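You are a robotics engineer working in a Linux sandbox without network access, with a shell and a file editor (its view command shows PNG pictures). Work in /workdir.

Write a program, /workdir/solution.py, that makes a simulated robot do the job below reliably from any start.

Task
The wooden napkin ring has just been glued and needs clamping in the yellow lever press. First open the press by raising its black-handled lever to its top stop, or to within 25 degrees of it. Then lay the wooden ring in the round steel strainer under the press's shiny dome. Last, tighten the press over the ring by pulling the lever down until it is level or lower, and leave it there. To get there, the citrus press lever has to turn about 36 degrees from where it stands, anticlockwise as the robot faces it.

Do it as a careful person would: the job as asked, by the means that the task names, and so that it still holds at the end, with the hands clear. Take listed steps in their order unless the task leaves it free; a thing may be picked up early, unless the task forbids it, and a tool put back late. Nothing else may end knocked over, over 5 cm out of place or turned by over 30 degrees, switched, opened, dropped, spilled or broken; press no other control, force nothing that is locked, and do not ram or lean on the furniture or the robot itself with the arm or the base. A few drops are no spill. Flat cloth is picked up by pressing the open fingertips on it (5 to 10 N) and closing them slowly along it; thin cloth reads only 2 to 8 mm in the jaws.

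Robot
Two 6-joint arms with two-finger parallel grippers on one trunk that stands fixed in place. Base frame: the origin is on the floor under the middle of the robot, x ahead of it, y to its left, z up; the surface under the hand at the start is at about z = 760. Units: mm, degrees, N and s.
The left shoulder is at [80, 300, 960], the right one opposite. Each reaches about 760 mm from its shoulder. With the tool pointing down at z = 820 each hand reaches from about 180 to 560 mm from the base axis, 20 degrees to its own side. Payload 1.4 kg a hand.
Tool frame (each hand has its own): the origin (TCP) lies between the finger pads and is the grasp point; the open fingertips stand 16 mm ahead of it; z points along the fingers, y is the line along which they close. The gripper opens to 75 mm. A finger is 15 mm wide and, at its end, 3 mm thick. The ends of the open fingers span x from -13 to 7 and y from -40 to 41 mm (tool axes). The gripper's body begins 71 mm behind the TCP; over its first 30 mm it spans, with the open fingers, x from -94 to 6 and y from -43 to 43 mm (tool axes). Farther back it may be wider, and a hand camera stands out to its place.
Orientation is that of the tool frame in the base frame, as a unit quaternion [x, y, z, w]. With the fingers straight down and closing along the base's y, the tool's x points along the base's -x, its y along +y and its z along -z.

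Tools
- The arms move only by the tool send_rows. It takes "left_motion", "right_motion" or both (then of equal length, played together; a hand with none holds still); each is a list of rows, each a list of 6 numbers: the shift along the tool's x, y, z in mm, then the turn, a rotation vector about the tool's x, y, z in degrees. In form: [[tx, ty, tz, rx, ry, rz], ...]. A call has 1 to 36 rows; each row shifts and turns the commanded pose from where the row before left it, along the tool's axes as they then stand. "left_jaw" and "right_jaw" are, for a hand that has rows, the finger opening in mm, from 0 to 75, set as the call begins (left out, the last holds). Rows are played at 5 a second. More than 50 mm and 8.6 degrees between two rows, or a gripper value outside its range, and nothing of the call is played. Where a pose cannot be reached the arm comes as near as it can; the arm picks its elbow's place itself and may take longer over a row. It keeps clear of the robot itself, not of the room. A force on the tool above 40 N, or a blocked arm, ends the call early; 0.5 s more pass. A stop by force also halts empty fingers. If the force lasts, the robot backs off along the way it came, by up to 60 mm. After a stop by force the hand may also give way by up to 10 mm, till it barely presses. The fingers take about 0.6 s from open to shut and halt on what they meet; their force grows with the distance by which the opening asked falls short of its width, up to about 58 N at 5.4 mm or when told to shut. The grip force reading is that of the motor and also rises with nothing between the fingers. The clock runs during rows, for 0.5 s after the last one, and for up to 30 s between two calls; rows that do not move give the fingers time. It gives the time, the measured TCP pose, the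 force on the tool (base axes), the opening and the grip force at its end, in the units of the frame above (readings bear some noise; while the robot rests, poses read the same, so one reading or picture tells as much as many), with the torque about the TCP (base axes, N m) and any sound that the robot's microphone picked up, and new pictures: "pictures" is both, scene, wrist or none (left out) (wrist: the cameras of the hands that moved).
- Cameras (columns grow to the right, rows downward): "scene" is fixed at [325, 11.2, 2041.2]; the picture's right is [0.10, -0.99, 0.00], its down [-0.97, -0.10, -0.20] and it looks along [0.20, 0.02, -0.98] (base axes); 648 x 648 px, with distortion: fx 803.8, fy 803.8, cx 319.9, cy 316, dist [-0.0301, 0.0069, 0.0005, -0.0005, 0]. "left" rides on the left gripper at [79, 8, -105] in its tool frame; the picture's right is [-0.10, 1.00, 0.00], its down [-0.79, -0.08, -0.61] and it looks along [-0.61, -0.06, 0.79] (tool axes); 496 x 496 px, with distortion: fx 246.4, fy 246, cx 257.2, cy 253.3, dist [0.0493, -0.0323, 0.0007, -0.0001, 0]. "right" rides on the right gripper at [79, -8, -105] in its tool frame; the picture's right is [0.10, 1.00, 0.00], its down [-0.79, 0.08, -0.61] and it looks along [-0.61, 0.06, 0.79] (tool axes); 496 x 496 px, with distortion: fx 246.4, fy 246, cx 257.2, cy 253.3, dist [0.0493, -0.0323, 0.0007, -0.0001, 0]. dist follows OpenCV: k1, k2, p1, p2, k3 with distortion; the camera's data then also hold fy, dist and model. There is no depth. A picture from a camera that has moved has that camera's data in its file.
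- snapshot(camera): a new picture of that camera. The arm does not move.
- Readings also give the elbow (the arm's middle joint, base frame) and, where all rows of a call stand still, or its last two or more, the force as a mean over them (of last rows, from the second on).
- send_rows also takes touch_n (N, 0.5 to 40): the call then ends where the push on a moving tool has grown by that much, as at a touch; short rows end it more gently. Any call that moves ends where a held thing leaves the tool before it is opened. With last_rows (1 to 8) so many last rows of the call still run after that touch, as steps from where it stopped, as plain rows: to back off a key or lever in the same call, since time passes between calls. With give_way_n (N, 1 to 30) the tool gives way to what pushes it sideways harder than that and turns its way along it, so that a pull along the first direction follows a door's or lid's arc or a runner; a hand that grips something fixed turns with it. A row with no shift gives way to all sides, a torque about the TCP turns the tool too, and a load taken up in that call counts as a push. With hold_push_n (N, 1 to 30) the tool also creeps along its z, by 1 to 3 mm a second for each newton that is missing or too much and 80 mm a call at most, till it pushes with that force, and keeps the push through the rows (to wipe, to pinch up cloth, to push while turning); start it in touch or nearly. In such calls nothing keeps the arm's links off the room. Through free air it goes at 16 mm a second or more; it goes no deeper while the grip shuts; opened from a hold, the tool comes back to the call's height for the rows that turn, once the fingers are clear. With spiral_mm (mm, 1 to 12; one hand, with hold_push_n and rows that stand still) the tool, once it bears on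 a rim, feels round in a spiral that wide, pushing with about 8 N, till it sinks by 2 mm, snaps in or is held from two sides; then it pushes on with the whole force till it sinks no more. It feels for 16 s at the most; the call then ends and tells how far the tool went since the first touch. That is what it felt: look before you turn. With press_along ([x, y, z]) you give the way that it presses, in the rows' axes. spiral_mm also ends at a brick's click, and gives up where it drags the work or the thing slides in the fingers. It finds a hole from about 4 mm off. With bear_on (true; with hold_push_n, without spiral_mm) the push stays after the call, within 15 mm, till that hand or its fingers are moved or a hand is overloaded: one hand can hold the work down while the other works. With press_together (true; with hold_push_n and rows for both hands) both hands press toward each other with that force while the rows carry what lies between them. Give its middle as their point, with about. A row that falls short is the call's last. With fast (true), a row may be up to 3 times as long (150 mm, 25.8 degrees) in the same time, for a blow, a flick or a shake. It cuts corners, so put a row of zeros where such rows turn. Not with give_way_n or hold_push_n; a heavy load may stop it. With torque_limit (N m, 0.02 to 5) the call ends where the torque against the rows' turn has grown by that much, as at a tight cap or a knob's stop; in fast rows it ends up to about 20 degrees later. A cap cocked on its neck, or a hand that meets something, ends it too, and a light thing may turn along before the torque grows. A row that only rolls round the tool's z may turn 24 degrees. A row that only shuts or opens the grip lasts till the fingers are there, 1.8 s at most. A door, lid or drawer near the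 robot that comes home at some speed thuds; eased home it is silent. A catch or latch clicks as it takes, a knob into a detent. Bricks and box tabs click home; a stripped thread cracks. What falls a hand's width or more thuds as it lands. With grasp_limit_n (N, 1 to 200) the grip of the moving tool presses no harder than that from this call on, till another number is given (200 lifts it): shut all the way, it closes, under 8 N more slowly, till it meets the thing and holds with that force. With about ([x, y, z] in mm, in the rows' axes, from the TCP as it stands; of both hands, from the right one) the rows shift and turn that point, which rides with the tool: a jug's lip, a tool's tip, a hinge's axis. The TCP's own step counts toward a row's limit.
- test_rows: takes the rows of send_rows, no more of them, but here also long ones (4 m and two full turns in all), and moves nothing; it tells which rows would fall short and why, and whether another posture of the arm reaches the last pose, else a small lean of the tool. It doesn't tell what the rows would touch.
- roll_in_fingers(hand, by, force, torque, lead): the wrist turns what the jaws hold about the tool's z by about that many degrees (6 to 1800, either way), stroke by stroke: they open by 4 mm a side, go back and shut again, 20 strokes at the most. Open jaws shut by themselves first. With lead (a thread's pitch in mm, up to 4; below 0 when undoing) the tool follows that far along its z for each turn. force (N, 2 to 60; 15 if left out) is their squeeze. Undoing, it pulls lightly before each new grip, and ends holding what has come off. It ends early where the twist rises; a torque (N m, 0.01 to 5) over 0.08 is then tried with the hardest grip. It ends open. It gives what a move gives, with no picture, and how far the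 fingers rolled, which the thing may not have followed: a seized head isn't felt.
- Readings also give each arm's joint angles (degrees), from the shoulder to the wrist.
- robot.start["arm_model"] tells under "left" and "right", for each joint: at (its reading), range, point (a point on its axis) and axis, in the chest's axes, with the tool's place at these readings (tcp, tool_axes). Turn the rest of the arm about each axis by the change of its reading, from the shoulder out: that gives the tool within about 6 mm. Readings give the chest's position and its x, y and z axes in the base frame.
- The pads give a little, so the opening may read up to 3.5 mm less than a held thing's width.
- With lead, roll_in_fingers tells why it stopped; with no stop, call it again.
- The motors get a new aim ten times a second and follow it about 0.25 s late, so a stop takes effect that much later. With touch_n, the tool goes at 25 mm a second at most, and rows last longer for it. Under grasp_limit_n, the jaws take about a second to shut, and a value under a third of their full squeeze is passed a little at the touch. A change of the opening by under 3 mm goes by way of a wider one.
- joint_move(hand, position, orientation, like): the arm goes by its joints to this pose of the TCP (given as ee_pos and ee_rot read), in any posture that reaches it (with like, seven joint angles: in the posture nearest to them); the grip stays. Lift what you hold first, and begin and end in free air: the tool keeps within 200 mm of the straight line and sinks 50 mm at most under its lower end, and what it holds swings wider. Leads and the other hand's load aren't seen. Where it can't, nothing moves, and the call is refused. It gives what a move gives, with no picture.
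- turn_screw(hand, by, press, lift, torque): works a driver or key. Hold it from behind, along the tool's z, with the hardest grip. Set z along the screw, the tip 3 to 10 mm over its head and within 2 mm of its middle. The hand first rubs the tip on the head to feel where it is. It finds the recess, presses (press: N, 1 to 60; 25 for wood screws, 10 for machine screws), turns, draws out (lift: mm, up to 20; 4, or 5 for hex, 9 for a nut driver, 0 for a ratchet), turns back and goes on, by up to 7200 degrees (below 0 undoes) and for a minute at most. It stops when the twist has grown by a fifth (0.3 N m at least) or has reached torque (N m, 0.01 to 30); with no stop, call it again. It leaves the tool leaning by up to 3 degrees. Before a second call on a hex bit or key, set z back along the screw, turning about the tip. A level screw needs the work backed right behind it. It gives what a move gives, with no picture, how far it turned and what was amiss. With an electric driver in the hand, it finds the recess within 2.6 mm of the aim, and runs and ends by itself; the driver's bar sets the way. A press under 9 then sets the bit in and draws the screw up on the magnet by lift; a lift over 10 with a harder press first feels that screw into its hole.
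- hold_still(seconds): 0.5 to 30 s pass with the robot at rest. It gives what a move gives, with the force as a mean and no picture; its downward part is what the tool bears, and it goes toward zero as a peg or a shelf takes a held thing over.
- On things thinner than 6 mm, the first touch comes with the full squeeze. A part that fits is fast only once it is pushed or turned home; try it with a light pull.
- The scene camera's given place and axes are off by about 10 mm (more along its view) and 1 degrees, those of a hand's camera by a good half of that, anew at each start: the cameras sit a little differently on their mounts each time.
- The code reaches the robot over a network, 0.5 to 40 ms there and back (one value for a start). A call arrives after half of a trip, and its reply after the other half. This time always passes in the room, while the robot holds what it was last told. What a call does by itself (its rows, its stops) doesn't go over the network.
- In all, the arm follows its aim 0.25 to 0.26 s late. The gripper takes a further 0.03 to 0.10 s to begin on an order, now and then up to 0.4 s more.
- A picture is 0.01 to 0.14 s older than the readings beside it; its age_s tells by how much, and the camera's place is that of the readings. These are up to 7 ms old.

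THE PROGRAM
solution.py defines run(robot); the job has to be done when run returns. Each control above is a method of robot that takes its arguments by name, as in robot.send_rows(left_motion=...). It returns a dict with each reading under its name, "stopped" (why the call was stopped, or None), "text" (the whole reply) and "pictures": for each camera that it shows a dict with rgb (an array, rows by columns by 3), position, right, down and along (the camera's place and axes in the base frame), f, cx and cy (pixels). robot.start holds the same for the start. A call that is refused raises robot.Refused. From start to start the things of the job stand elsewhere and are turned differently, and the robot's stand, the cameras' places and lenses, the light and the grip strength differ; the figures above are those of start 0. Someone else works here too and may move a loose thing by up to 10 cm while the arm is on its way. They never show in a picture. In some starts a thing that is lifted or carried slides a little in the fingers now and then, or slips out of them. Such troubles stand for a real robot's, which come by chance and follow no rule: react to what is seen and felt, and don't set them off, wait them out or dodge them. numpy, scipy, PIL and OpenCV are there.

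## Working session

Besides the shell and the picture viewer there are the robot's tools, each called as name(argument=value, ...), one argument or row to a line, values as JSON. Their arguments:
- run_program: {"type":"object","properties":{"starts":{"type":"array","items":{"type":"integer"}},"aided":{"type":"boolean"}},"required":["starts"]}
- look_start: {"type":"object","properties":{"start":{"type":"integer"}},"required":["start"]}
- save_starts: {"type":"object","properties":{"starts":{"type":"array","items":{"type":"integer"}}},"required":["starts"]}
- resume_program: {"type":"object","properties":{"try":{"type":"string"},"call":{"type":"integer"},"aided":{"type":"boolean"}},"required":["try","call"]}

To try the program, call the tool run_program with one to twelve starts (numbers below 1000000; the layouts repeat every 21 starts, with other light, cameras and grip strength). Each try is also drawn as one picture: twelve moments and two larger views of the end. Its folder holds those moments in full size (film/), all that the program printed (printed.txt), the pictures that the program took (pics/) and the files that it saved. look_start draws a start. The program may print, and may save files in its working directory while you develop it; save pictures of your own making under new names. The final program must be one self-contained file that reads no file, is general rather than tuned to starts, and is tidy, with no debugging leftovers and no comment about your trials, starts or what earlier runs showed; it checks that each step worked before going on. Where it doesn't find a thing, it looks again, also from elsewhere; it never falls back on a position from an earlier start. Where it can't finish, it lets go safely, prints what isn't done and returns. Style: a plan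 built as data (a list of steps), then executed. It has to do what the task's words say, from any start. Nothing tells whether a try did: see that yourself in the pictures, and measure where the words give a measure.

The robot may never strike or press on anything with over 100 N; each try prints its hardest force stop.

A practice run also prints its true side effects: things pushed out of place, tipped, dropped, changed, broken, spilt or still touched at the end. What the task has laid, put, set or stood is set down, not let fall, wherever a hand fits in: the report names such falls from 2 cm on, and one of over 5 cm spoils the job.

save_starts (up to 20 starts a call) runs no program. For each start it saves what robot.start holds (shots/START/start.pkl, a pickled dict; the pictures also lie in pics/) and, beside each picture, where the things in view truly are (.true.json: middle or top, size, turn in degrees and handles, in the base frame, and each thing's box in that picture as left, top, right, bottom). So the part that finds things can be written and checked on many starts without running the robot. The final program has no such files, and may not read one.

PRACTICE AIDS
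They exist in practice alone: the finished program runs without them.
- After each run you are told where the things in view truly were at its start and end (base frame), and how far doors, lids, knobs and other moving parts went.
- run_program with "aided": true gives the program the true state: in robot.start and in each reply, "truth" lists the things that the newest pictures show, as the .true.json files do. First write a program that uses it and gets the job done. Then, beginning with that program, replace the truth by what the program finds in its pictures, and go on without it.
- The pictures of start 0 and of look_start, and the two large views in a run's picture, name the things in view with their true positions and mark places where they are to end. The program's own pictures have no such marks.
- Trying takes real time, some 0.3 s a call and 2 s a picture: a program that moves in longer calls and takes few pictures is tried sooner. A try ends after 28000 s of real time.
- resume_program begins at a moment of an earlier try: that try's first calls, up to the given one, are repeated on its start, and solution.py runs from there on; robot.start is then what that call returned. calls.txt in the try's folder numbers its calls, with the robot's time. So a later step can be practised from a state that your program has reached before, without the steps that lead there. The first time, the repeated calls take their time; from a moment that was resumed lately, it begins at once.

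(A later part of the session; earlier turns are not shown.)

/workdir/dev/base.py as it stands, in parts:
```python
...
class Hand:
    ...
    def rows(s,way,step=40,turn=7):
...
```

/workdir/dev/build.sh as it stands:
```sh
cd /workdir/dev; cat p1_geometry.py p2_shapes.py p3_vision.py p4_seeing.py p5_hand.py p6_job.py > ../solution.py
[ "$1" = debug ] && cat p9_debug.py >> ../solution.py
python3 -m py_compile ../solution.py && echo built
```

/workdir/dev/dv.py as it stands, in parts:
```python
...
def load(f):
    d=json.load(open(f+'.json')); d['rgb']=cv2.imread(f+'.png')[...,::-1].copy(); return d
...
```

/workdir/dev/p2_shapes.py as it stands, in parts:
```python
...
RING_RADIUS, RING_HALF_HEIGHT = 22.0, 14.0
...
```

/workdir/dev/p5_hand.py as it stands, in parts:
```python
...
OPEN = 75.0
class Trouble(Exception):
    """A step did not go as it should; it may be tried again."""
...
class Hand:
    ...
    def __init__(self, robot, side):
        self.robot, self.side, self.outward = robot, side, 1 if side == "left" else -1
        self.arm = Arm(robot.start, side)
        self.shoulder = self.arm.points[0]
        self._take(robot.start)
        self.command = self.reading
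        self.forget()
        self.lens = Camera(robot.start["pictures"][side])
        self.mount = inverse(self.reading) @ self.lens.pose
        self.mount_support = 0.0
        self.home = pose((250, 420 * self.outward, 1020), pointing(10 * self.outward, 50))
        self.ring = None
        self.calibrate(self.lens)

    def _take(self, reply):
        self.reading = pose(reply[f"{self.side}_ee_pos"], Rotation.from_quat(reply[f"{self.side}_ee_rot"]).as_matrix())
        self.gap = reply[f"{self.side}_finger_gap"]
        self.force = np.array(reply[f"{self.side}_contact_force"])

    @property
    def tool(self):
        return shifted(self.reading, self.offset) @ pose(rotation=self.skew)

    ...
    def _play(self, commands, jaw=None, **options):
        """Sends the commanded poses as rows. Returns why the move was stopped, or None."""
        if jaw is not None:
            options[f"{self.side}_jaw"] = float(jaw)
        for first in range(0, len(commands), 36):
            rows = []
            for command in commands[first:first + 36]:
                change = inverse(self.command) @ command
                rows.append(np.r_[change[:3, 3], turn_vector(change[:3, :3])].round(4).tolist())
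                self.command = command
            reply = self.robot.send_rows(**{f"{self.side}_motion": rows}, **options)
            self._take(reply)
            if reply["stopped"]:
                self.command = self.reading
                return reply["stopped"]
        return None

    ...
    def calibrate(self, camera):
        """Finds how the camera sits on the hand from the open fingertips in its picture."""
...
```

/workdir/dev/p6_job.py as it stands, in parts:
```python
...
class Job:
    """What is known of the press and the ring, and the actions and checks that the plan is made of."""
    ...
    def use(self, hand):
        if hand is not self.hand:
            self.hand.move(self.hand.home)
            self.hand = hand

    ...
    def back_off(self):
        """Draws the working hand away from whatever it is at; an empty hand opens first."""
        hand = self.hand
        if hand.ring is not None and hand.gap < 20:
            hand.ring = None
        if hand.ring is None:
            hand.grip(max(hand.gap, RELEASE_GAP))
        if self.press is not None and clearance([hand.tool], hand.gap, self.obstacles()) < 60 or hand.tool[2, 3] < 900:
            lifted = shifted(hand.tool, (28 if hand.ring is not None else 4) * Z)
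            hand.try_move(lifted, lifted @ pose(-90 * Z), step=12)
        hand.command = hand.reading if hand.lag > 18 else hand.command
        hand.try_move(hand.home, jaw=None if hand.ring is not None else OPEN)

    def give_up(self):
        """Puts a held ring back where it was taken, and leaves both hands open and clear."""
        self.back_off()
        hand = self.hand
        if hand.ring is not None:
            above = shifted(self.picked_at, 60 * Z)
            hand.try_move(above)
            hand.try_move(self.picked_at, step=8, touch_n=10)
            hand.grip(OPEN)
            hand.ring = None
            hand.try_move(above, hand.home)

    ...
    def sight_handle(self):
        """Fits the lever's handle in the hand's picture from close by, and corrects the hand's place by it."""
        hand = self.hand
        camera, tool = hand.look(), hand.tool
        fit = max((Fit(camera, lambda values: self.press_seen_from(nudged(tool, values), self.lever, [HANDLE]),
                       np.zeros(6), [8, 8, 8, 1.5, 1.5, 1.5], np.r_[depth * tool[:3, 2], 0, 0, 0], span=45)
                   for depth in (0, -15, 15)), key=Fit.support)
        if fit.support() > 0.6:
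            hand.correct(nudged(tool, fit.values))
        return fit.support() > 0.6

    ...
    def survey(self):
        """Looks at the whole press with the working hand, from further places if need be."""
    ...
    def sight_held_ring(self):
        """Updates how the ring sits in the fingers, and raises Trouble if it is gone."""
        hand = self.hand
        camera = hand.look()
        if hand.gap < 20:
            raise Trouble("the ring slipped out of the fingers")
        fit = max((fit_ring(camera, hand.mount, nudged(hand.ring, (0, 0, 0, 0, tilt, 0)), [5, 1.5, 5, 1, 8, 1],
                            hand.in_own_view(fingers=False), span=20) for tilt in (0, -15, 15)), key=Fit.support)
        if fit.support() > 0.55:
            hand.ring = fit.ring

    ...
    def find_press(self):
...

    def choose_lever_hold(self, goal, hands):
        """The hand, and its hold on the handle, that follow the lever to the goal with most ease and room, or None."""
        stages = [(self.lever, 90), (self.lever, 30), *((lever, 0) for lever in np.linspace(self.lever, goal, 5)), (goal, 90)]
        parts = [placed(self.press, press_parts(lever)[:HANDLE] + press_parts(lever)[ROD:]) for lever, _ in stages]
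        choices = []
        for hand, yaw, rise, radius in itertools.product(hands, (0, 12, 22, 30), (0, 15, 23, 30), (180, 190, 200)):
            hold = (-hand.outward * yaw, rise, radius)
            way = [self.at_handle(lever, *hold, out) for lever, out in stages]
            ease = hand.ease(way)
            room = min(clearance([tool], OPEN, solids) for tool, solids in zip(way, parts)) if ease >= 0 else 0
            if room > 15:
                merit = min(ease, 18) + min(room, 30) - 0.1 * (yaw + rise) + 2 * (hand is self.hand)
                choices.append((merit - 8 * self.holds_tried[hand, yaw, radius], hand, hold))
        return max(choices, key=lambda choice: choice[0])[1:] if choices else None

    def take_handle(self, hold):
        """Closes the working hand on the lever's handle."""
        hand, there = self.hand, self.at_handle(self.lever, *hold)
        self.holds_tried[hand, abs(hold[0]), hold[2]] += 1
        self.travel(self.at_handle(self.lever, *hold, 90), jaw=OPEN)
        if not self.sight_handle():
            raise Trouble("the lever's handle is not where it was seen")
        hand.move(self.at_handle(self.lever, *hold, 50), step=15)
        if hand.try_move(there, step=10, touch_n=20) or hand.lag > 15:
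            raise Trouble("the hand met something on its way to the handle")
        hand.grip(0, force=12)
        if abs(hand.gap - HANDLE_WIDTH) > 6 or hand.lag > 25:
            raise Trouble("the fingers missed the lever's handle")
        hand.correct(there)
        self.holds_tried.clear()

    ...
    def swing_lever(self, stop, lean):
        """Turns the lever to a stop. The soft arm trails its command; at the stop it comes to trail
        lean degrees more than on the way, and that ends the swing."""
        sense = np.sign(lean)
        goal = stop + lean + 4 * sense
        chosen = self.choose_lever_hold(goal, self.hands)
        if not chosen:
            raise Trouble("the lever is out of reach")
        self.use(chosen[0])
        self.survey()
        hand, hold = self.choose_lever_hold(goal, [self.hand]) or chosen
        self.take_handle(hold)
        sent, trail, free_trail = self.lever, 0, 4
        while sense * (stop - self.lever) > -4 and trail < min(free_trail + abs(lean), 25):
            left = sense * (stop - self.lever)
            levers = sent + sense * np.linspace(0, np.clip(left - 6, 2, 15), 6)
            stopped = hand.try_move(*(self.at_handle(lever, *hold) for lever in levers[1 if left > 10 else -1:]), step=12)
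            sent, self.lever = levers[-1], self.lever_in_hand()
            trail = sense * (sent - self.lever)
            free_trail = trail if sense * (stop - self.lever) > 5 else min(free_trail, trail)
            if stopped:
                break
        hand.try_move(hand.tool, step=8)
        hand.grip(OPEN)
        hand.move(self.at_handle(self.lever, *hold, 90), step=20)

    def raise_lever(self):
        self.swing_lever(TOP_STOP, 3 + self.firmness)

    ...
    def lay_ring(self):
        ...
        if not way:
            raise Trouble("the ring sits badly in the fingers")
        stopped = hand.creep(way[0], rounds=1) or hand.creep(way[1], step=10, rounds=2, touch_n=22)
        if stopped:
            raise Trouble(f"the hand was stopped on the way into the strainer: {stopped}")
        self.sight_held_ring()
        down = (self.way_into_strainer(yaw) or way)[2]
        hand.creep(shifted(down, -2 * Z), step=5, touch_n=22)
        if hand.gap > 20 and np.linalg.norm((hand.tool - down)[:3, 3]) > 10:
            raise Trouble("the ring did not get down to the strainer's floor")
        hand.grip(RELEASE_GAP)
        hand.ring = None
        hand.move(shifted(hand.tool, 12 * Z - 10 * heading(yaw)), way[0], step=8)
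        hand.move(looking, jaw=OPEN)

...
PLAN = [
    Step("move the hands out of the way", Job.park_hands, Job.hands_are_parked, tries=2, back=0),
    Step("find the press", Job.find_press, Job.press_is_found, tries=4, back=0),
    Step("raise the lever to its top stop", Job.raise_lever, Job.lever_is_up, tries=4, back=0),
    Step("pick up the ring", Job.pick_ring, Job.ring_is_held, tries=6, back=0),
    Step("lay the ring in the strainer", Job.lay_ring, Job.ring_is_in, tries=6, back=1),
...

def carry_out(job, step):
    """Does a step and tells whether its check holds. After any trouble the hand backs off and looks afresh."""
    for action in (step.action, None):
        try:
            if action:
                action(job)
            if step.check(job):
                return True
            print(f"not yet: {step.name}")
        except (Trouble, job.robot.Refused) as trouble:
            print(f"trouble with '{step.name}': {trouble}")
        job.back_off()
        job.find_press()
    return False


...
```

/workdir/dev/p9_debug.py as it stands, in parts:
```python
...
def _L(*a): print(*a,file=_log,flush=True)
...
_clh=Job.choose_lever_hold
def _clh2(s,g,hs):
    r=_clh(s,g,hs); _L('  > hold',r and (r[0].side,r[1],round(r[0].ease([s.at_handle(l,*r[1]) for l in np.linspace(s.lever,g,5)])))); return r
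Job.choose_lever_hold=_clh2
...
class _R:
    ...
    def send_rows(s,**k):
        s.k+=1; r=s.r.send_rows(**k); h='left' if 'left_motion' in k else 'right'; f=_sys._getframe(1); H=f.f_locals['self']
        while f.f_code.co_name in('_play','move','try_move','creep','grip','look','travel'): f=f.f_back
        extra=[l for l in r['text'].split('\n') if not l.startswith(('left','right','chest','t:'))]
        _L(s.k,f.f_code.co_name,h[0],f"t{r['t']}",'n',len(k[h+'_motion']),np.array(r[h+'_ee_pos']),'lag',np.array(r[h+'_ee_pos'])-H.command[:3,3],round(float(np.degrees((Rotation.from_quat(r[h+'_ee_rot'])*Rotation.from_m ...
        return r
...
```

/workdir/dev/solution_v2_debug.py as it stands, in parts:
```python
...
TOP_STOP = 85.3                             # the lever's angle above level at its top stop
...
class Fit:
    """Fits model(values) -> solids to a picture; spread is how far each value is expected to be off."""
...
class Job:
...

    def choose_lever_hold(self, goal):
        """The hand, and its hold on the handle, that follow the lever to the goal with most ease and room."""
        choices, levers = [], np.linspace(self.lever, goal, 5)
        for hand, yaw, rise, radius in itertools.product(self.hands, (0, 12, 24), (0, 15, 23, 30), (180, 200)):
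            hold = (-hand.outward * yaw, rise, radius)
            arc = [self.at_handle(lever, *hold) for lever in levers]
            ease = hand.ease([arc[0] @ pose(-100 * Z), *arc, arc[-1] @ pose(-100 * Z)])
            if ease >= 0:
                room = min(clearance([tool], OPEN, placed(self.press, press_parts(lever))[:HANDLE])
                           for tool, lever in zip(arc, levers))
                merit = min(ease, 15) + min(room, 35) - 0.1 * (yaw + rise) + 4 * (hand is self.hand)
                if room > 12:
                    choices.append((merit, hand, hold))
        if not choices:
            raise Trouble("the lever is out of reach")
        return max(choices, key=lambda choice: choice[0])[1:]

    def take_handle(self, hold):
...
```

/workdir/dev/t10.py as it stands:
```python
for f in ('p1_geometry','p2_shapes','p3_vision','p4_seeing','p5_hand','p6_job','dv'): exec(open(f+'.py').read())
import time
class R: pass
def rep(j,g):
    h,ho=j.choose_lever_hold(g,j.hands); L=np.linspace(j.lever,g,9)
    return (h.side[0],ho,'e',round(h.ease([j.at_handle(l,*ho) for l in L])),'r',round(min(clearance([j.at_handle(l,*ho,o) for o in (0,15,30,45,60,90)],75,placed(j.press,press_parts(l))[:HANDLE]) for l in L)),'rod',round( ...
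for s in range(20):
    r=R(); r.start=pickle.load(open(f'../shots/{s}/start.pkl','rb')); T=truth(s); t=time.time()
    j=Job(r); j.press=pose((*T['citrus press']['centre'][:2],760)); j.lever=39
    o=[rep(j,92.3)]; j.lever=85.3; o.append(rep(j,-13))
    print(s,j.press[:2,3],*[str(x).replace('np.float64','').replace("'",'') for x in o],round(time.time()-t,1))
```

View /workdir/m.png

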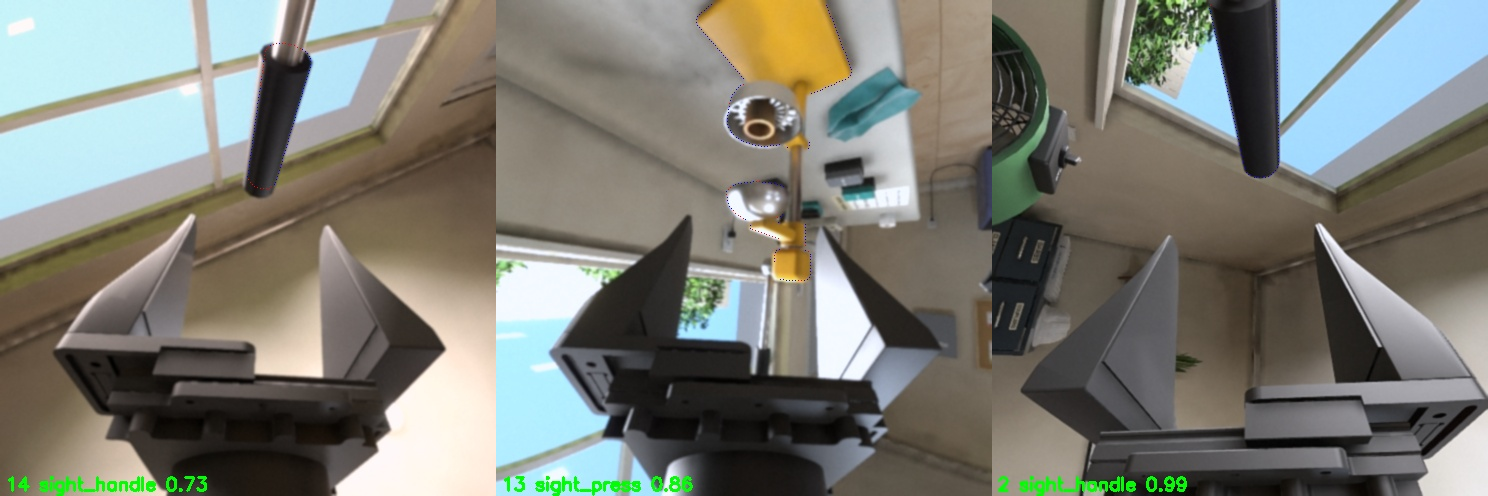

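```bash
cd /workdir/dev && python3 - <<'EOF'
def rep(a,b):
    global s
    assert s.count(a)==1,(s.count(a),a)
    s=s.replace(a,b)
s=open('p5_hand.py').read()
rep('= float(jaw)','= float(min(jaw, OPEN))')
open('p5_hand.py','w').write(s)
s=open('p6_job.py').read()
rep('''            if room > 15:
                merit = min(ease, 18) + min(room, 30) - 0.1 * (yaw + rise) + 2 * (hand is self.hand)
                choices.append((merit - 8 * self.holds_tried[hand, yaw, radius], hand, hold))
''','''            if room > 10:
                merit = 20 * np.tanh(ease / 12) + 20 * np.tanh((room - 10) / 12) - 0.05 * (yaw + rise)
                choices.append((merit + (hand is self.hand) - 4 * self.holds_tried[hand, yaw], hand, hold))
''')
rep("self.holds_tried[hand, abs(hold[0]), hold[2]] += 1","self.holds_tried[hand, abs(hold[0])] += 1")
rep('''        goal = stop + lean + 4 * sense
''','''        goal = stop + 4 * sense
''')
rep("while sense * (stop - self.lever) > -4 and trail < min(free_trail + abs(lean), 25):","while sense * (self.lever - stop) < 0.6 * abs(lean) and trail < min(free_trail + abs(lean), 25):")
rep("self.swing_lever(TOP_STOP, 3 + self.firmness)","self.swing_lever(TOP_STOP, 1.5 + self.firmness)")
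rep('''                       np.zeros(6), [8, 8, 8, 1.5, 1.5, 1.5], np.r_[depth * tool[:3, 2], 0, 0, 0], span=45)
                   for depth in (0, -15, 15)), key=Fit.support)''','''                       np.zeros(6), [8, 8, 8, 1.5, 1.5, 1.5], np.r_[tool[:3, :3] @ (along, 0, depth), 0, 0, 0], span=45)
                   for along, depth in itertools.product((0, -12, 12), (0, -15, 15))), key=Fit.support)''')
rep('''    def give_up(self):''','''    def start_afresh(self):
        self.back_off()
        self.find_press()

    def give_up(self):''')
a=s.index('def carry_out')
s=s[:a]+'''def achieves(job, step, action):
    """Does the action and tells whether the step's check holds after it."""
    try:
        action(job)
        if step.check(job):
            return True
        print(f"not yet: {step.name}")
    except (Trouble, job.robot.Refused) as trouble:
        print(f"trouble with '{step.name}': {trouble}")
    return False


def run(robot):
    job, failures, index = Job(robot), collections.Counter(), 0
    while index < len(PLAN):
        step = PLAN[index]
        job.firmness = failures[step]
        if achieves(job, step, step.action) or achieves(job, step, Job.start_afresh):
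            print(f"done: {step.name}")
            index += 1
            continue
        failures[step] += 1
        if failures[step] >= step.tries:
            print("not done: " + "; ".join(left.name for left in PLAN[index:]))
            job.give_up()
            return
        index -= step.back
'''
open('p6_job.py','w').write(s)
EOF
sed -i 's/rep(j,92.3)/rep(j,89.3)/; s/rep(j,-13)/rep(j,-6)/' t10.py; python3 t10.py; bash build.sh debug; grep -n "sent + sense" -A6 p6_job.py
```

```text
0 [557.  50.] (l, (-12, 15, 190), e, 33, r, 38, rod, 38) (l, (0, 15, 190), e, 17, r, 47, rod, 39) 8.3
1 [500. -80.] (r, (0, 15, 200), e, 35, r, 56, rod, 44) (r, (12, 0, 190), e, 16, r, 79, rod, 39) 8.9
2 [582.   0.] (l, (-30, 23, 200), e, 20, r, 21, rod, 25) (r, (30, 23, 180), e, 14, r, 29, rod, 30) 6.7
3 [550.   4.] (l, (-22, 15, 200), e, 23, r, 35, rod, 40) (l, (-12, 15, 190), e, 16, r, 39, rod, 38) 7.0
4 [550. -71.] (r, (0, 23, 200), e, 25, r, 42, rod, 40) (r, (0, 15, 200), e, 16, r, 56, rod, 44) 6.9
5 [ 550. -110.] (r, (0, 15, 190), e, 29, r, 46, rod, 39) (r, (0, 15, 200), e, 16, r, 56, rod, 44) 6.5
6 [532. 150.] (l, (0, 0, 190), e, 34, r, 68, rod, 43) (l, (0, 0, 200), e, 16, r, 79, rod, 53) 7.0
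7 [537.   0.] (r, (22, 23, 190), e, 25, r, 33, rod, 37) (l, (-12, 15, 190), e, 17, r, 39, rod, 38) 7.9
8 [511. 100.] (l, (0, 0, 200), e, 27, r, 77, rod, 53) (l, (0, 0, 200), e, 16, r, 79, rod, 53) 8.7
9 [507. 100.] (l, (0, 0, 200), e, 28, r, 77, rod, 53) (l, (0, 0, 200), e, 16, r, 79, rod, 53) 7.1
10 [506.   0.] (r, (12, 23, 200), e, 27, r, 43, rod, 40) (r, (12, 15, 200), e, 15, r, 59, rod, 45) 8.4
11 [492.   0.] (r, (12, 23, 200), e, 32, r, 43, rod, 40) (r, (0, 15, 190), e, 15, r, 47, rod, 39) 9.3
12 [595. -50.] (r, (22, 30, 200), e, 17, r, 29, rod, 31) (r, (12, 23, 190), e, 15, r, 35, rod, 37) 5.5
13 [515.   0.] (r, (22, 23, 200), e, 30, r, 43, rod, 41) (r, (12, 15, 200), e, 15, r, 59, rod, 45) 8.4
14 [591.   0.] (l, (-30, 23, 200), e, 14, r, 21, rod, 25) (l, (-30, 23, 200), e, 13, r, 22, rod, 25) 5.7
15 [500. -53.] (r, (0, 15, 200), e, 26, r, 56, rod, 44) (r, (0, 15, 200), e, 16, r, 56, rod, 44) 8.2
16 [500. -60.] (r, (0, 15, 200), e, 29, r, 56, rod, 44) (r, (0, 15, 200), e, 16, r, 56, rod, 44) 8.3
17 [500.  16.] (l, (-12, 15, 200), e, 37, r, 46, rod, 43) (l, (0, 15, 200), e, 18, r, 56, rod, 44) 8.4
18 [459. -50.] (r, (12, 15, 200), e, 45, r, 57, rod, 44) (r, (12, 0, 200), e, 16, r, 88, rod, 49) 9.7
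19 [550. -67.] (r, (0, 23, 200), e, 23, r, 42, rod, 40) (r, (0, 15, 200), e, 16, r, 56, rod, 44) 7.5
built
270:            levers = sent + sense * np.linspace(0, np.clip(left - 6, 2, 15), 6)
271-            stopped = hand.try_move(*(self.at_handle(lever, *hold) for lever in levers[1 if left > 10 else -1:]), step=12)
272-            sent, self.lever = levers[-1], self.lever_in_hand()
273-            trail = sense * (sent - self.lever)
274-            free_trail = trail if sense * (stop - self.lever) > 5 else min(free_trail, trail)
275-            if stopped:
276-                break
```

```bash
cd /workdir/dev && python3 - <<'EOF'
def rep(a,b):
    global s
    assert s.count(a)==1,(s.count(a),a)
    s=s.replace(a,b)
s=open('p6_job.py').read()
rep('''    def choose_lever_hold(self, goal, hands):
        """The hand, and its hold on the handle, that follow the lever to the goal with most ease and room, or None."""''','''    def choose_lever_hold(self, goal):
        """The hand, and its hold on the handle, that follow the lever to the goal with most ease and room."""''')
rep("itertools.product(hands, (0, 12","itertools.product(self.hands, (0, 12")
rep('''        return max(choices, key=lambda choice: choice[0])[1:] if choices else None
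''','''        if not choices:
            raise Trouble("the lever is out of reach")
        return max(choices, key=lambda choice: choice[0])[1:]
''')
a=s.index("        sense = np.sign(lean)"); b=s.index("        self.take_handle(hold)")
s=s[:a]+'''        sense, surveyed = np.sign(lean), []
        while True:
            hand, hold = self.choose_lever_hold(stop + 4 * sense)
            self.use(hand)
            if hand in surveyed:
                break
            self.survey()
            surveyed.append(hand)
'''+s[b:]
open('p6_job.py','w').write(s)
s=open('p9_debug.py').read()
rep("def _clh2(s,g,hs):\n    r=_clh(s,g,hs)","def _clh2(s,g):\n    r=_clh(s,g)")
open('p9_debug.py','w').write(s)
EOF
sed -i 's/choose_lever_hold(g,j.hands)/choose_lever_hold(g)/' t10.py; bash build.sh debug
```

```text
built
```

run_program(
  starts=[35,77,44,65,75,31],
)

```text
start 35: the program ran to its end; ended at 146 s after 97 calls; force stops 0; side effects: none; picture: runs/015_start35/film.png
truly, at the start (base frame, mm): citrus press lever middle [631.0, -26.0, 1202.0], turned to 46.3 degrees (shut 0.0, open 100.0); napkin ring middle [569.0, -218.0, 774.0], turned -51.0 degrees; press strainer top [591.0, -35.0, 906.0], turned 0.0 degrees; shop towel middle [457.0, 223.0, 769.0], its own corners [[499.0, 244.0, 761.0], [517.0, 325.0, 762.0], [345.0, 251.0, 748.0], [394.0, 132.0, 762.0]], 60% lying open; gray battery pack middle [550.0, 450.0, 789.0], turned -95.0 degrees; hose clamp middle [691.0, -227.0, 766.0], turned 90.0 degrees; citrus press middle [591.0, 0.0, 952.0], turned 0.0 degrees; teal battery pack middle [540.0, 600.0, 789.0], turned -95.0 degrees; axial fan middle [720.0, -430.0, 930.0], turned -180.0 degrees; press cup middle [591.0,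 -6.0, 1001.0], slid to 51.0 (shut 0.0, open 110.0)
truly, at the end (base frame, mm): citrus press lever middle [632.0, -54.0, 1116.0], turned to 87.4 degrees (shut 0.0, open 100.0); napkin ring middle [588.0, -44.0, 920.0], turned -23.0 degrees; press strainer top [592.0, -34.0, 906.0], turned 0.0 degrees; gray battery pack middle [550.0, 450.0, 789.0], turned -95.0 degrees; shop towel middle [457.0, 223.0, 769.0], its own corners [[499.0, 244.0, 761.0], [517.0, 325.0, 762.0], [345.0, 251.0, 748.0], [394.0, 132.0, 762.0]], 60% lying open; teal battery pack middle [540.0, 600.0, 789.0], turned -95.0 degrees
truly, parts that move: citrus press lever turns from 0 (shut) to 100 (open) degrees: 46.3 at the start, -0 to 87.5 on the way, 87.4 at the end; press cup slides from 0 (shut) to 110 (open) mm: 51 at the start, -0 to 96.2 on the way, 96.1 at the end; axial fan dial turns from 0 (shut) to 90 (open) degrees: 0 at the start, 0 to 0 on the way, 0 at the end; fan rotor turns from 0 (shut) to 360 (open) degrees: 0 at the start, 0 to 0 on the way, 0 at the end
done: move the hands out of the way
done: find the press
done: raise the lever to its top stop
done: pick up the ring
done: lay the ring in the strainer
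done: pull the lever down to level or lower
done: move the hands clear

start 77: the program ran to its end; ended at 157 s after 99 calls; force stops 0; side effects: none; picture: runs/015_start77/film.png
truly, at the start (base frame, mm): citrus press lever middle [631.0, -26.0, 1202.0], turned to 46.3 degrees (shut 0.0, open 100.0); napkin ring middle [569.0, -218.0, 774.0], turned -51.0 degrees; press strainer top [591.0, -35.0, 906.0], turned 0.0 degrees; shop towel middle [457.0, 223.0, 769.0], its own corners [[499.0, 244.0, 761.0], [517.0, 325.0, 762.0], [345.0, 251.0, 748.0], [394.0, 132.0, 762.0]], 60% lying open; gray battery pack middle [550.0, 450.0, 789.0], turned -95.0 degrees; hose clamp middle [691.0, -227.0, 766.0], turned 90.0 degrees; citrus press middle [591.0, 0.0, 952.0], turned 0.0 degrees; teal battery pack middle [540.0, 600.0, 789.0], turned -95.0 degrees; fan rotor middle [720.0, -420.0, 935.0], turned to 0.0 degrees (shut 0.0, open 360.0); axial fan middle [720.0, -430.0, 930.0], turned -180.0 degrees; press cup middle [591.0, -6.0, 1001.0], slid to 51.0 (shut 0.0, open 110.0); axial fan dial middle [720.0, -430.0, 1109.0], turned to 0.0 degrees (shut 0.0, open 90.0)
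truly, at the end (base frame, mm): citrus press lever middle [632.0, -54.0, 1116.0], turned to 87.4 degrees (shut 0.0, open 100.0); napkin ring middle [589.0, -44.0, 920.0], turned -24.0 degrees; press strainer top [592.0, -34.0, 906.0], turned 0.0 degrees; shop towel middle [457.0, 223.0, 769.0], its own corners [[499.0, 244.0, 761.0], [517.0, 325.0, 762.0], [345.0, 251.0, 748.0], [394.0, 132.0, 762.0]], 60% lying open
truly, parts that move: citrus press lever turns from 0 (shut) to 100 (open) degrees: 46.3 at the start, -0 to 87.4 on the way, 87.4 at the end; fan rotor turns from 0 (shut) to 360 (open) degrees: 0 at the start, 0 to 0 on the way, 0 at the end; press cup slides from 0 (shut) to 110 (open) mm: 51 at the start, -0 to 96.2 on the way, 96.1 at the end; axial fan dial turns from 0 (shut) to 90 (open) degrees: 0 at the start, 0 to 0 on the way, 0 at the end
done: move the hands out of the way
done: find the press
done: raise the lever to its top stop
done: pick up the ring
done: lay the ring in the strainer
done: pull the lever down to level or lower
done: move the hands clear

start 44: the program ran to its end; ended at 148 s after 98 calls; force stops 0; side effects: none; picture: runs/015_start44/film.png
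truly, at the start (base frame, mm): citrus press lever middle [622.0, -26.0, 1202.0], turned to 46.3 degrees (shut 0.0, open 100.0); napkin ring middle [527.0, -280.0, 774.0], turned -149.0 degrees; press strainer top [582.0, -35.0, 906.0], turned 0.0 degrees; shop towel middle [507.0, 223.0, 769.0], its own corners [[549.0, 244.0, 761.0], [567.0, 325.0, 762.0], [395.0, 251.0, 748.0], [444.0, 132.0, 762.0]], 60% lying open; gray battery pack middle [600.0, 450.0, 789.0], turned -95.0 degrees; hose clamp middle [682.0, -227.0, 766.0], turned 90.0 degrees; citrus press middle [582.0, 0.0, 952.0], turned 0.0 degrees; press cup middle [582.0, -6.0, 1001.0], slid to 51.0 (shut 0.0, open 110.0); teal battery pack middle [590.0, 600.0, 789.0], turned -95.0 degrees; fan rotor middle [770.0, -420.0, 935.0], turned to 0.0 degrees (shut 0.0, open 360.0); axial fan middle [770.0, -430.0, 930.0], turned -180.0 degrees
truly, at the end (base frame, mm): citrus press lever middle [622.0, -55.0, 1116.0], turned to 87.4 degrees (shut 0.0, open 100.0); napkin ring middle [582.0, -47.0, 920.0], turned -146.0 degrees; press strainer top [582.0, -35.0, 906.0], turned 0.0 degrees; shop towel middle [507.0, 223.0, 769.0], its own corners [[549.0, 244.0, 761.0], [567.0, 325.0, 762.0], [395.0, 251.0, 748.0], [444.0, 132.0, 762.0]], 60% lying open; gray battery pack middle [600.0, 450.0, 789.0], turned -95.0 degrees
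truly, parts that move: citrus press lever turns from 0 (shut) to 100 (open) degrees: 46.3 at the start, -0 to 87.5 on the way, 87.4 at the end; press cup slides from 0 (shut) to 110 (open) mm: 51 at the start, -0 to 96.2 on the way, 96.1 at the end; fan rotor turns from 0 (shut) to 360 (open) degrees: 0 at the start, 0 to 0 on the way, 0 at the end; axial fan dial turns from 0 (shut) to 90 (open) degrees: 0 at the start, 0 to 0 on the way, 0 at the end
done: move the hands out of the way
done: find the press
done: raise the lever to its top stop
done: pick up the ring
done: lay the ring in the strainer
done: pull the lever down to level or lower
done: move the hands clear

start 65: the program ran to its end; ended at 154 s after 99 calls; force stops 0; side effects: none; picture: runs/015_start65/film.png
truly, at the start (base frame, mm): citrus press lever middle [622.0, -26.0, 1202.0], turned to 46.3 degrees (shut 0.0, open 100.0); napkin ring middle [527.0, -280.0, 774.0], turned -149.0 degrees; press strainer top [582.0, -35.0, 906.0], turned 0.0 degrees; shop towel middle [507.0, 223.0, 769.0], its own corners [[549.0, 244.0, 761.0], [567.0, 325.0, 762.0], [395.0, 251.0, 748.0], [444.0, 132.0, 762.0]], 60% lying open; gray battery pack middle [600.0, 450.0, 789.0], turned -95.0 degrees; hose clamp middle [682.0, -227.0, 766.0], turned 90.0 degrees; citrus press middle [582.0, 0.0, 952.0], turned 0.0 degrees; press cup middle [582.0, -6.0, 1001.0], slid to 51.0 (shut 0.0, open 110.0); teal battery pack middle [590.0, 600.0, 789.0], turned -95.0 degrees; fan rotor middle [770.0, -420.0, 935.0], turned to 0.0 degrees (shut 0.0, open 360.0); axial fan middle [770.0, -430.0, 930.0], turned -180.0 degrees
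truly, at the end (base frame, mm): citrus press lever middle [622.0, -55.0, 1116.0], turned to 87.4 degrees (shut 0.0, open 100.0); napkin ring middle [585.0, -42.0, 920.0], turned -120.0 degrees; press strainer top [582.0, -35.0, 906.0], turned 0.0 degrees; shop towel middle [507.0, 223.0, 769.0], its own corners [[549.0, 244.0, 761.0], [567.0, 325.0, 762.0], [395.0, 251.0, 748.0], [444.0, 132.0, 762.0]], 60% lying open; gray battery pack middle [600.0, 450.0, 789.0], turned -95.0 degrees
truly, parts that move: citrus press lever turns from 0 (shut) to 100 (open) degrees: 46.3 at the start, -0 to 87.4 on the way, 87.4 at the end; press cup slides from 0 (shut) to 110 (open) mm: 51 at the start, -0 to 96.2 on the way, 96.1 at the end; fan rotor turns from 0 (shut) to 360 (open) degrees: 0 at the start, 0 to 0 on the way, 0 at the end; axial fan dial turns from 0 (shut) to 90 (open) degrees: 0 at the start, 0 to 0 on the way, 0 at the end
done: move the hands out of the way
done: find the press
done: raise the lever to its top stop
done: pick up the ring
done: lay the ring in the strainer
done: pull the lever down to level or lower
done: move the hands clear

start 75: the program ran to its end; ended at 141 s after 97 calls; force stops 0; side effects: none; picture: runs/015_start75/film.png
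truly, at the start (base frame, mm): citrus press lever middle [635.0, -76.0, 1202.0], turned to 46.3 degrees (shut 0.0, open 100.0); napkin ring middle [569.0, -202.0, 774.0], turned -174.0 degrees; press strainer top [595.0, -85.0, 906.0], turned 0.0 degrees; shop towel middle [507.0, 173.0, 769.0], its own corners [[549.0, 194.0, 761.0], [567.0, 275.0, 762.0], [395.0, 201.0, 748.0], [444.0, 82.0, 762.0]], 60% lying open; gray battery pack middle [600.0, 400.0, 789.0], turned -95.0 degrees; hose clamp middle [695.0, -277.0, 766.0], turned 90.0 degrees; teal battery pack middle [590.0, 550.0, 789.0], turned -95.0 degrees; citrus press middle [595.0, -50.0, 952.0], turned 0.0 degrees; press cup middle [595.0, -56.0, 1001.0], slid to 51.0 (shut 0.0, open 110.0); fan rotor middle [770.0, -470.0, 935.0], turned to 0.0 degrees (shut 0.0, open 360.0); axial fan middle [770.0, -480.0, 930.0], turned -180.0 degrees
truly, at the end (base frame, mm): citrus press lever middle [635.0, -105.0, 1116.0], turned to 87.4 degrees (shut 0.0, open 100.0); napkin ring middle [596.0, -95.0, 920.0], turned -175.0 degrees; press strainer top [595.0, -85.0, 906.0], turned 0.0 degrees; gray battery pack middle [600.0, 400.0, 789.0], turned -95.0 degrees; shop towel middle [507.0, 173.0, 769.0], its own corners [[549.0, 194.0, 761.0], [567.0, 275.0, 762.0], [395.0, 201.0, 748.0], [444.0, 82.0, 762.0]], 60% lying open; teal battery pack middle [590.0, 550.0, 789.0], turned -95.0 degrees
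truly, parts that move: citrus press lever turns from 0 (shut) to 100 (open) degrees: 46.3 at the start, -0 to 87.5 on the way, 87.4 at the end; press cup slides from 0 (shut) to 110 (open) mm: 51 at the start, -0 to 96.2 on the way, 96.1 at the end; fan rotor turns from 0 (shut) to 360 (open) degrees: 0 at the start, 0 to 0 on the way, 0 at the end; axial fan dial turns from 0 (shut) to 90 (open) degrees: 0 at the start, 0 to 0 on the way, 0 at the end
done: move the hands out of the way
done: find the press
done: raise the lever to its top stop
done: pick up the ring
done: lay the ring in the strainer
done: pull the lever down to level or lower
done: move the hands clear

start 31: the program ran to its end; ended at 145 s after 95 calls; force stops 0; side effects: none; picture: runs/015_start31/film.png
truly, at the start (base frame, mm): citrus press lever middle [546.0, -26.0, 1202.0], turned to 46.3 degrees (shut 0.0, open 100.0); napkin ring middle [463.0, -193.0, 774.0], turned -95.0 degrees; shop towel middle [507.0, 223.0, 769.0], its own corners [[549.0, 244.0, 761.0], [567.0, 325.0, 762.0], [395.0, 251.0, 748.0], [444.0, 132.0, 762.0]], 60% lying open; hose clamp middle [606.0, -227.0, 766.0], turned 90.0 degrees; gray battery pack middle [600.0, 450.0, 789.0], turned -95.0 degrees; citrus press middle [506.0, 0.0, 952.0], turned 0.0 degrees; press cup middle [506.0, -6.0, 1001.0], slid to 51.0 (shut 0.0, open 110.0); teal battery pack middle [590.0, 600.0, 789.0], turned -95.0 degrees; axial fan middle [770.0, -430.0, 930.0], turned -180.0 degrees
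truly, at the end (base frame, mm): citrus press lever middle [546.0, -55.0, 1116.0], turned to 87.4 degrees (shut 0.0, open 100.0); napkin ring middle [512.0, -37.0, 920.0], turned -73.0 degrees; press strainer top [506.0, -35.0, 906.0], turned 0.0 degrees; shop towel middle [507.0, 223.0, 769.0], its own corners [[549.0, 244.0, 761.0], [567.0, 325.0, 762.0], [395.0, 251.0, 748.0], [444.0, 132.0, 762.0]], 60% lying open; gray battery pack middle [600.0, 450.0, 789.0], turned -95.0 degrees
truly, parts that move: citrus press lever turns from 0 (shut) to 100 (open) degrees: 46.3 at the start, -0 to 87.5 on the way, 87.4 at the end; press cup slides from 0 (shut) to 110 (open) mm: 51 at the start, -0 to 96.2 on the way, 96.1 at the end; axial fan dial turns from 0 (shut) to 90 (open) degrees: 0 at the start, 0 to 0 on the way, 0 at the end
done: move the hands out of the way
done: find the press
done: raise the lever to its top stop
done: pick up the ring
done: lay the ring in the strainer
done: pull the lever down to level or lower
done: move the hands clear
```

```bash
cd /workdir/dev && cp ../solution.py solution_v3_debug.py && python3 - <<'EOF'
def rep(a,b):
    global s
    assert s.count(a)==1,(s.count(a),a)
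    s=s.replace(a,b)
s=open('p5_hand.py').read()
rep('''        self.force = np.array(reply[f"{self.side}_contact_force"])
''','''        if self.gap < RING_RADIUS:
            self.ring = None
''')
rep('''        self._take(robot.start)
''','''        self.ring = None    # the held ring's pose in the tool's axes
        self._take(robot.start)
''')
rep('''        self.ring = None
        self.calibrate(self.lens)''','''        self.calibrate(self.lens)''')
open('p5_hand.py','w').write(s)
s=open('p6_job.py').read()
rep('''        if hand.ring is not None and hand.gap < 20:
            hand.ring = None
        if hand.ring is None:''','''        if hand.ring is None:''')
rep('''        if hand.gap < 20:
            raise Trouble("the ring slipped''','''        if hand.ring is None:
            raise Trouble("the ring slipped''')
rep("        if hand.gap > 20 and np.linalg.norm","        if hand.ring is not None and np.linalg.norm")
open('p6_job.py','w').write(s)
EOF
grep -n "\.force\b" p[1-6]*.py
cat > p8_faults.py <<'EOF'

# ---- development: drop the ring on purpose
_sr=_R.send_rows; _st=dict(n=0,done=False,touch=0)
def _send(s,**k):
    f=_sys._getframe(1); H=f.f_locals['self']
    while f.f_code.co_name in('_play','move','try_move','creep','grip','look','travel'): f=f.f_back
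    if 'kind' not in _st:
        x=[t for t in s.start['truth'] if t['name']=='napkin ring'][0]['centre'][0] if isinstance(s.start['truth'],list) else [t for t in s.start['truth']['things'] if t['name']=='napkin ring'][0]['centre'][0]
        _st['kind']=FAULTS[min(FAULTS,key=lambda a:abs(a-x))]
    if f.f_code.co_name=='lay_ring' and not _st['done']:
        _st['n']+=1; kind=_st['kind']; m=H.side+'_motion'; rows=k[m]
        go={'A':_st['n']==1,'M':_st['n']==1,'B':_st['n']==2,'C':'touch_n' in k,'E':'touch_n' in k,'F':'touch_n' in k,'D':'down' in f.f_locals}[kind]
        if go:
            _st['done']=True
            part={'M':.7,'E':.35,'F':.6}.get(kind,0)
            if part: s.r.send_rows(**{m:rows[:max(1,int(len(rows)*part))]})
            s.r.send_rows(**{m:[[0]*6]*2,H.side+'_jaw':56})
            r=s.r.send_rows(**{m:[[0]*6]*3,H.side+'_jaw':0})
            _L('  > DROP',kind,r[H.side+'_ee_pos'],r[H.side+'_finger_gap']); print('DROP',kind)
            r['stopped']='dropped on purpose'; return r
    return _sr(s,**k)
_R.send_rows=_send
EOF
sed -i "s/f=_sys._getframe(1); H=f.f_locals\['self'\]\$/f=_sys._getframe(1); f=f.f_back if f.f_code.co_name=='_send' else f; H=f.f_locals['self']/" p9_debug.py; grep -n "_send" p9_debug.py | cut -c1-80
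cat > build.sh <<'EOF'
cd /workdir/dev; cat p1_geometry.py p2_shapes.py p3_vision.py p4_seeing.py p5_hand.py p6_job.py > ../solution.py
[ -n "$1" ] && cat p9_debug.py >> ../solution.py
[ "$1" = faults ] && { echo "FAULTS=$2"; cat p8_faults.py; } >> ../solution.py
python3 -m py_compile ../solution.py && echo built
EOF
python3 -c "
import pickle; d=pickle.load(open('../shots/0/start.pkl','rb')); print([k for k in d]); 
import json; print(json.load(open('../shots/0/pics/000_scene.true.json')).keys())"; grep -n "truth" base.py e*.py | head -5
bash build.sh faults "{489:'B',466:'C',527:'D',481:'E',393:'M',342:'F'}"
```

```text
44:        s.k+=1; r=s.r.send_rows(**k); h='left' if 'left_motion' in k else 'ri
['stopped', 'text', 't', 'left_ee_pos', 'left_ee_rot', 'left_contact_force', 'left_ft_torque', 'left_finger_gap', 'left_grasp_force', 'left_joint angles', 'left_elbow', 'right_ee_pos', 'right_ee_rot', 'right_contact_force', 'right_ft_torque', 'right_finger_gap', 'right_grasp_force', 'right_joint angles', 'right_elbow', 'chest position', 'chest axes', 'pictures', 'arm_model']
dict_keys(['time_s', 'things'])
e1.py:3:    T={t['name']:t for t in robot.start['truth']}
e2.py:7:    T={t['name']:t for t in robot.start['truth']}
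e2.py:23:        print(e,[t['now'] for t in r['truth'] if 'lever' in t['name']],r['right_ft_torque'])
e2.py:29:    print(r['truth'])
e3.py:3:    T={t['name']:t for t in robot.start['truth']}
built
```

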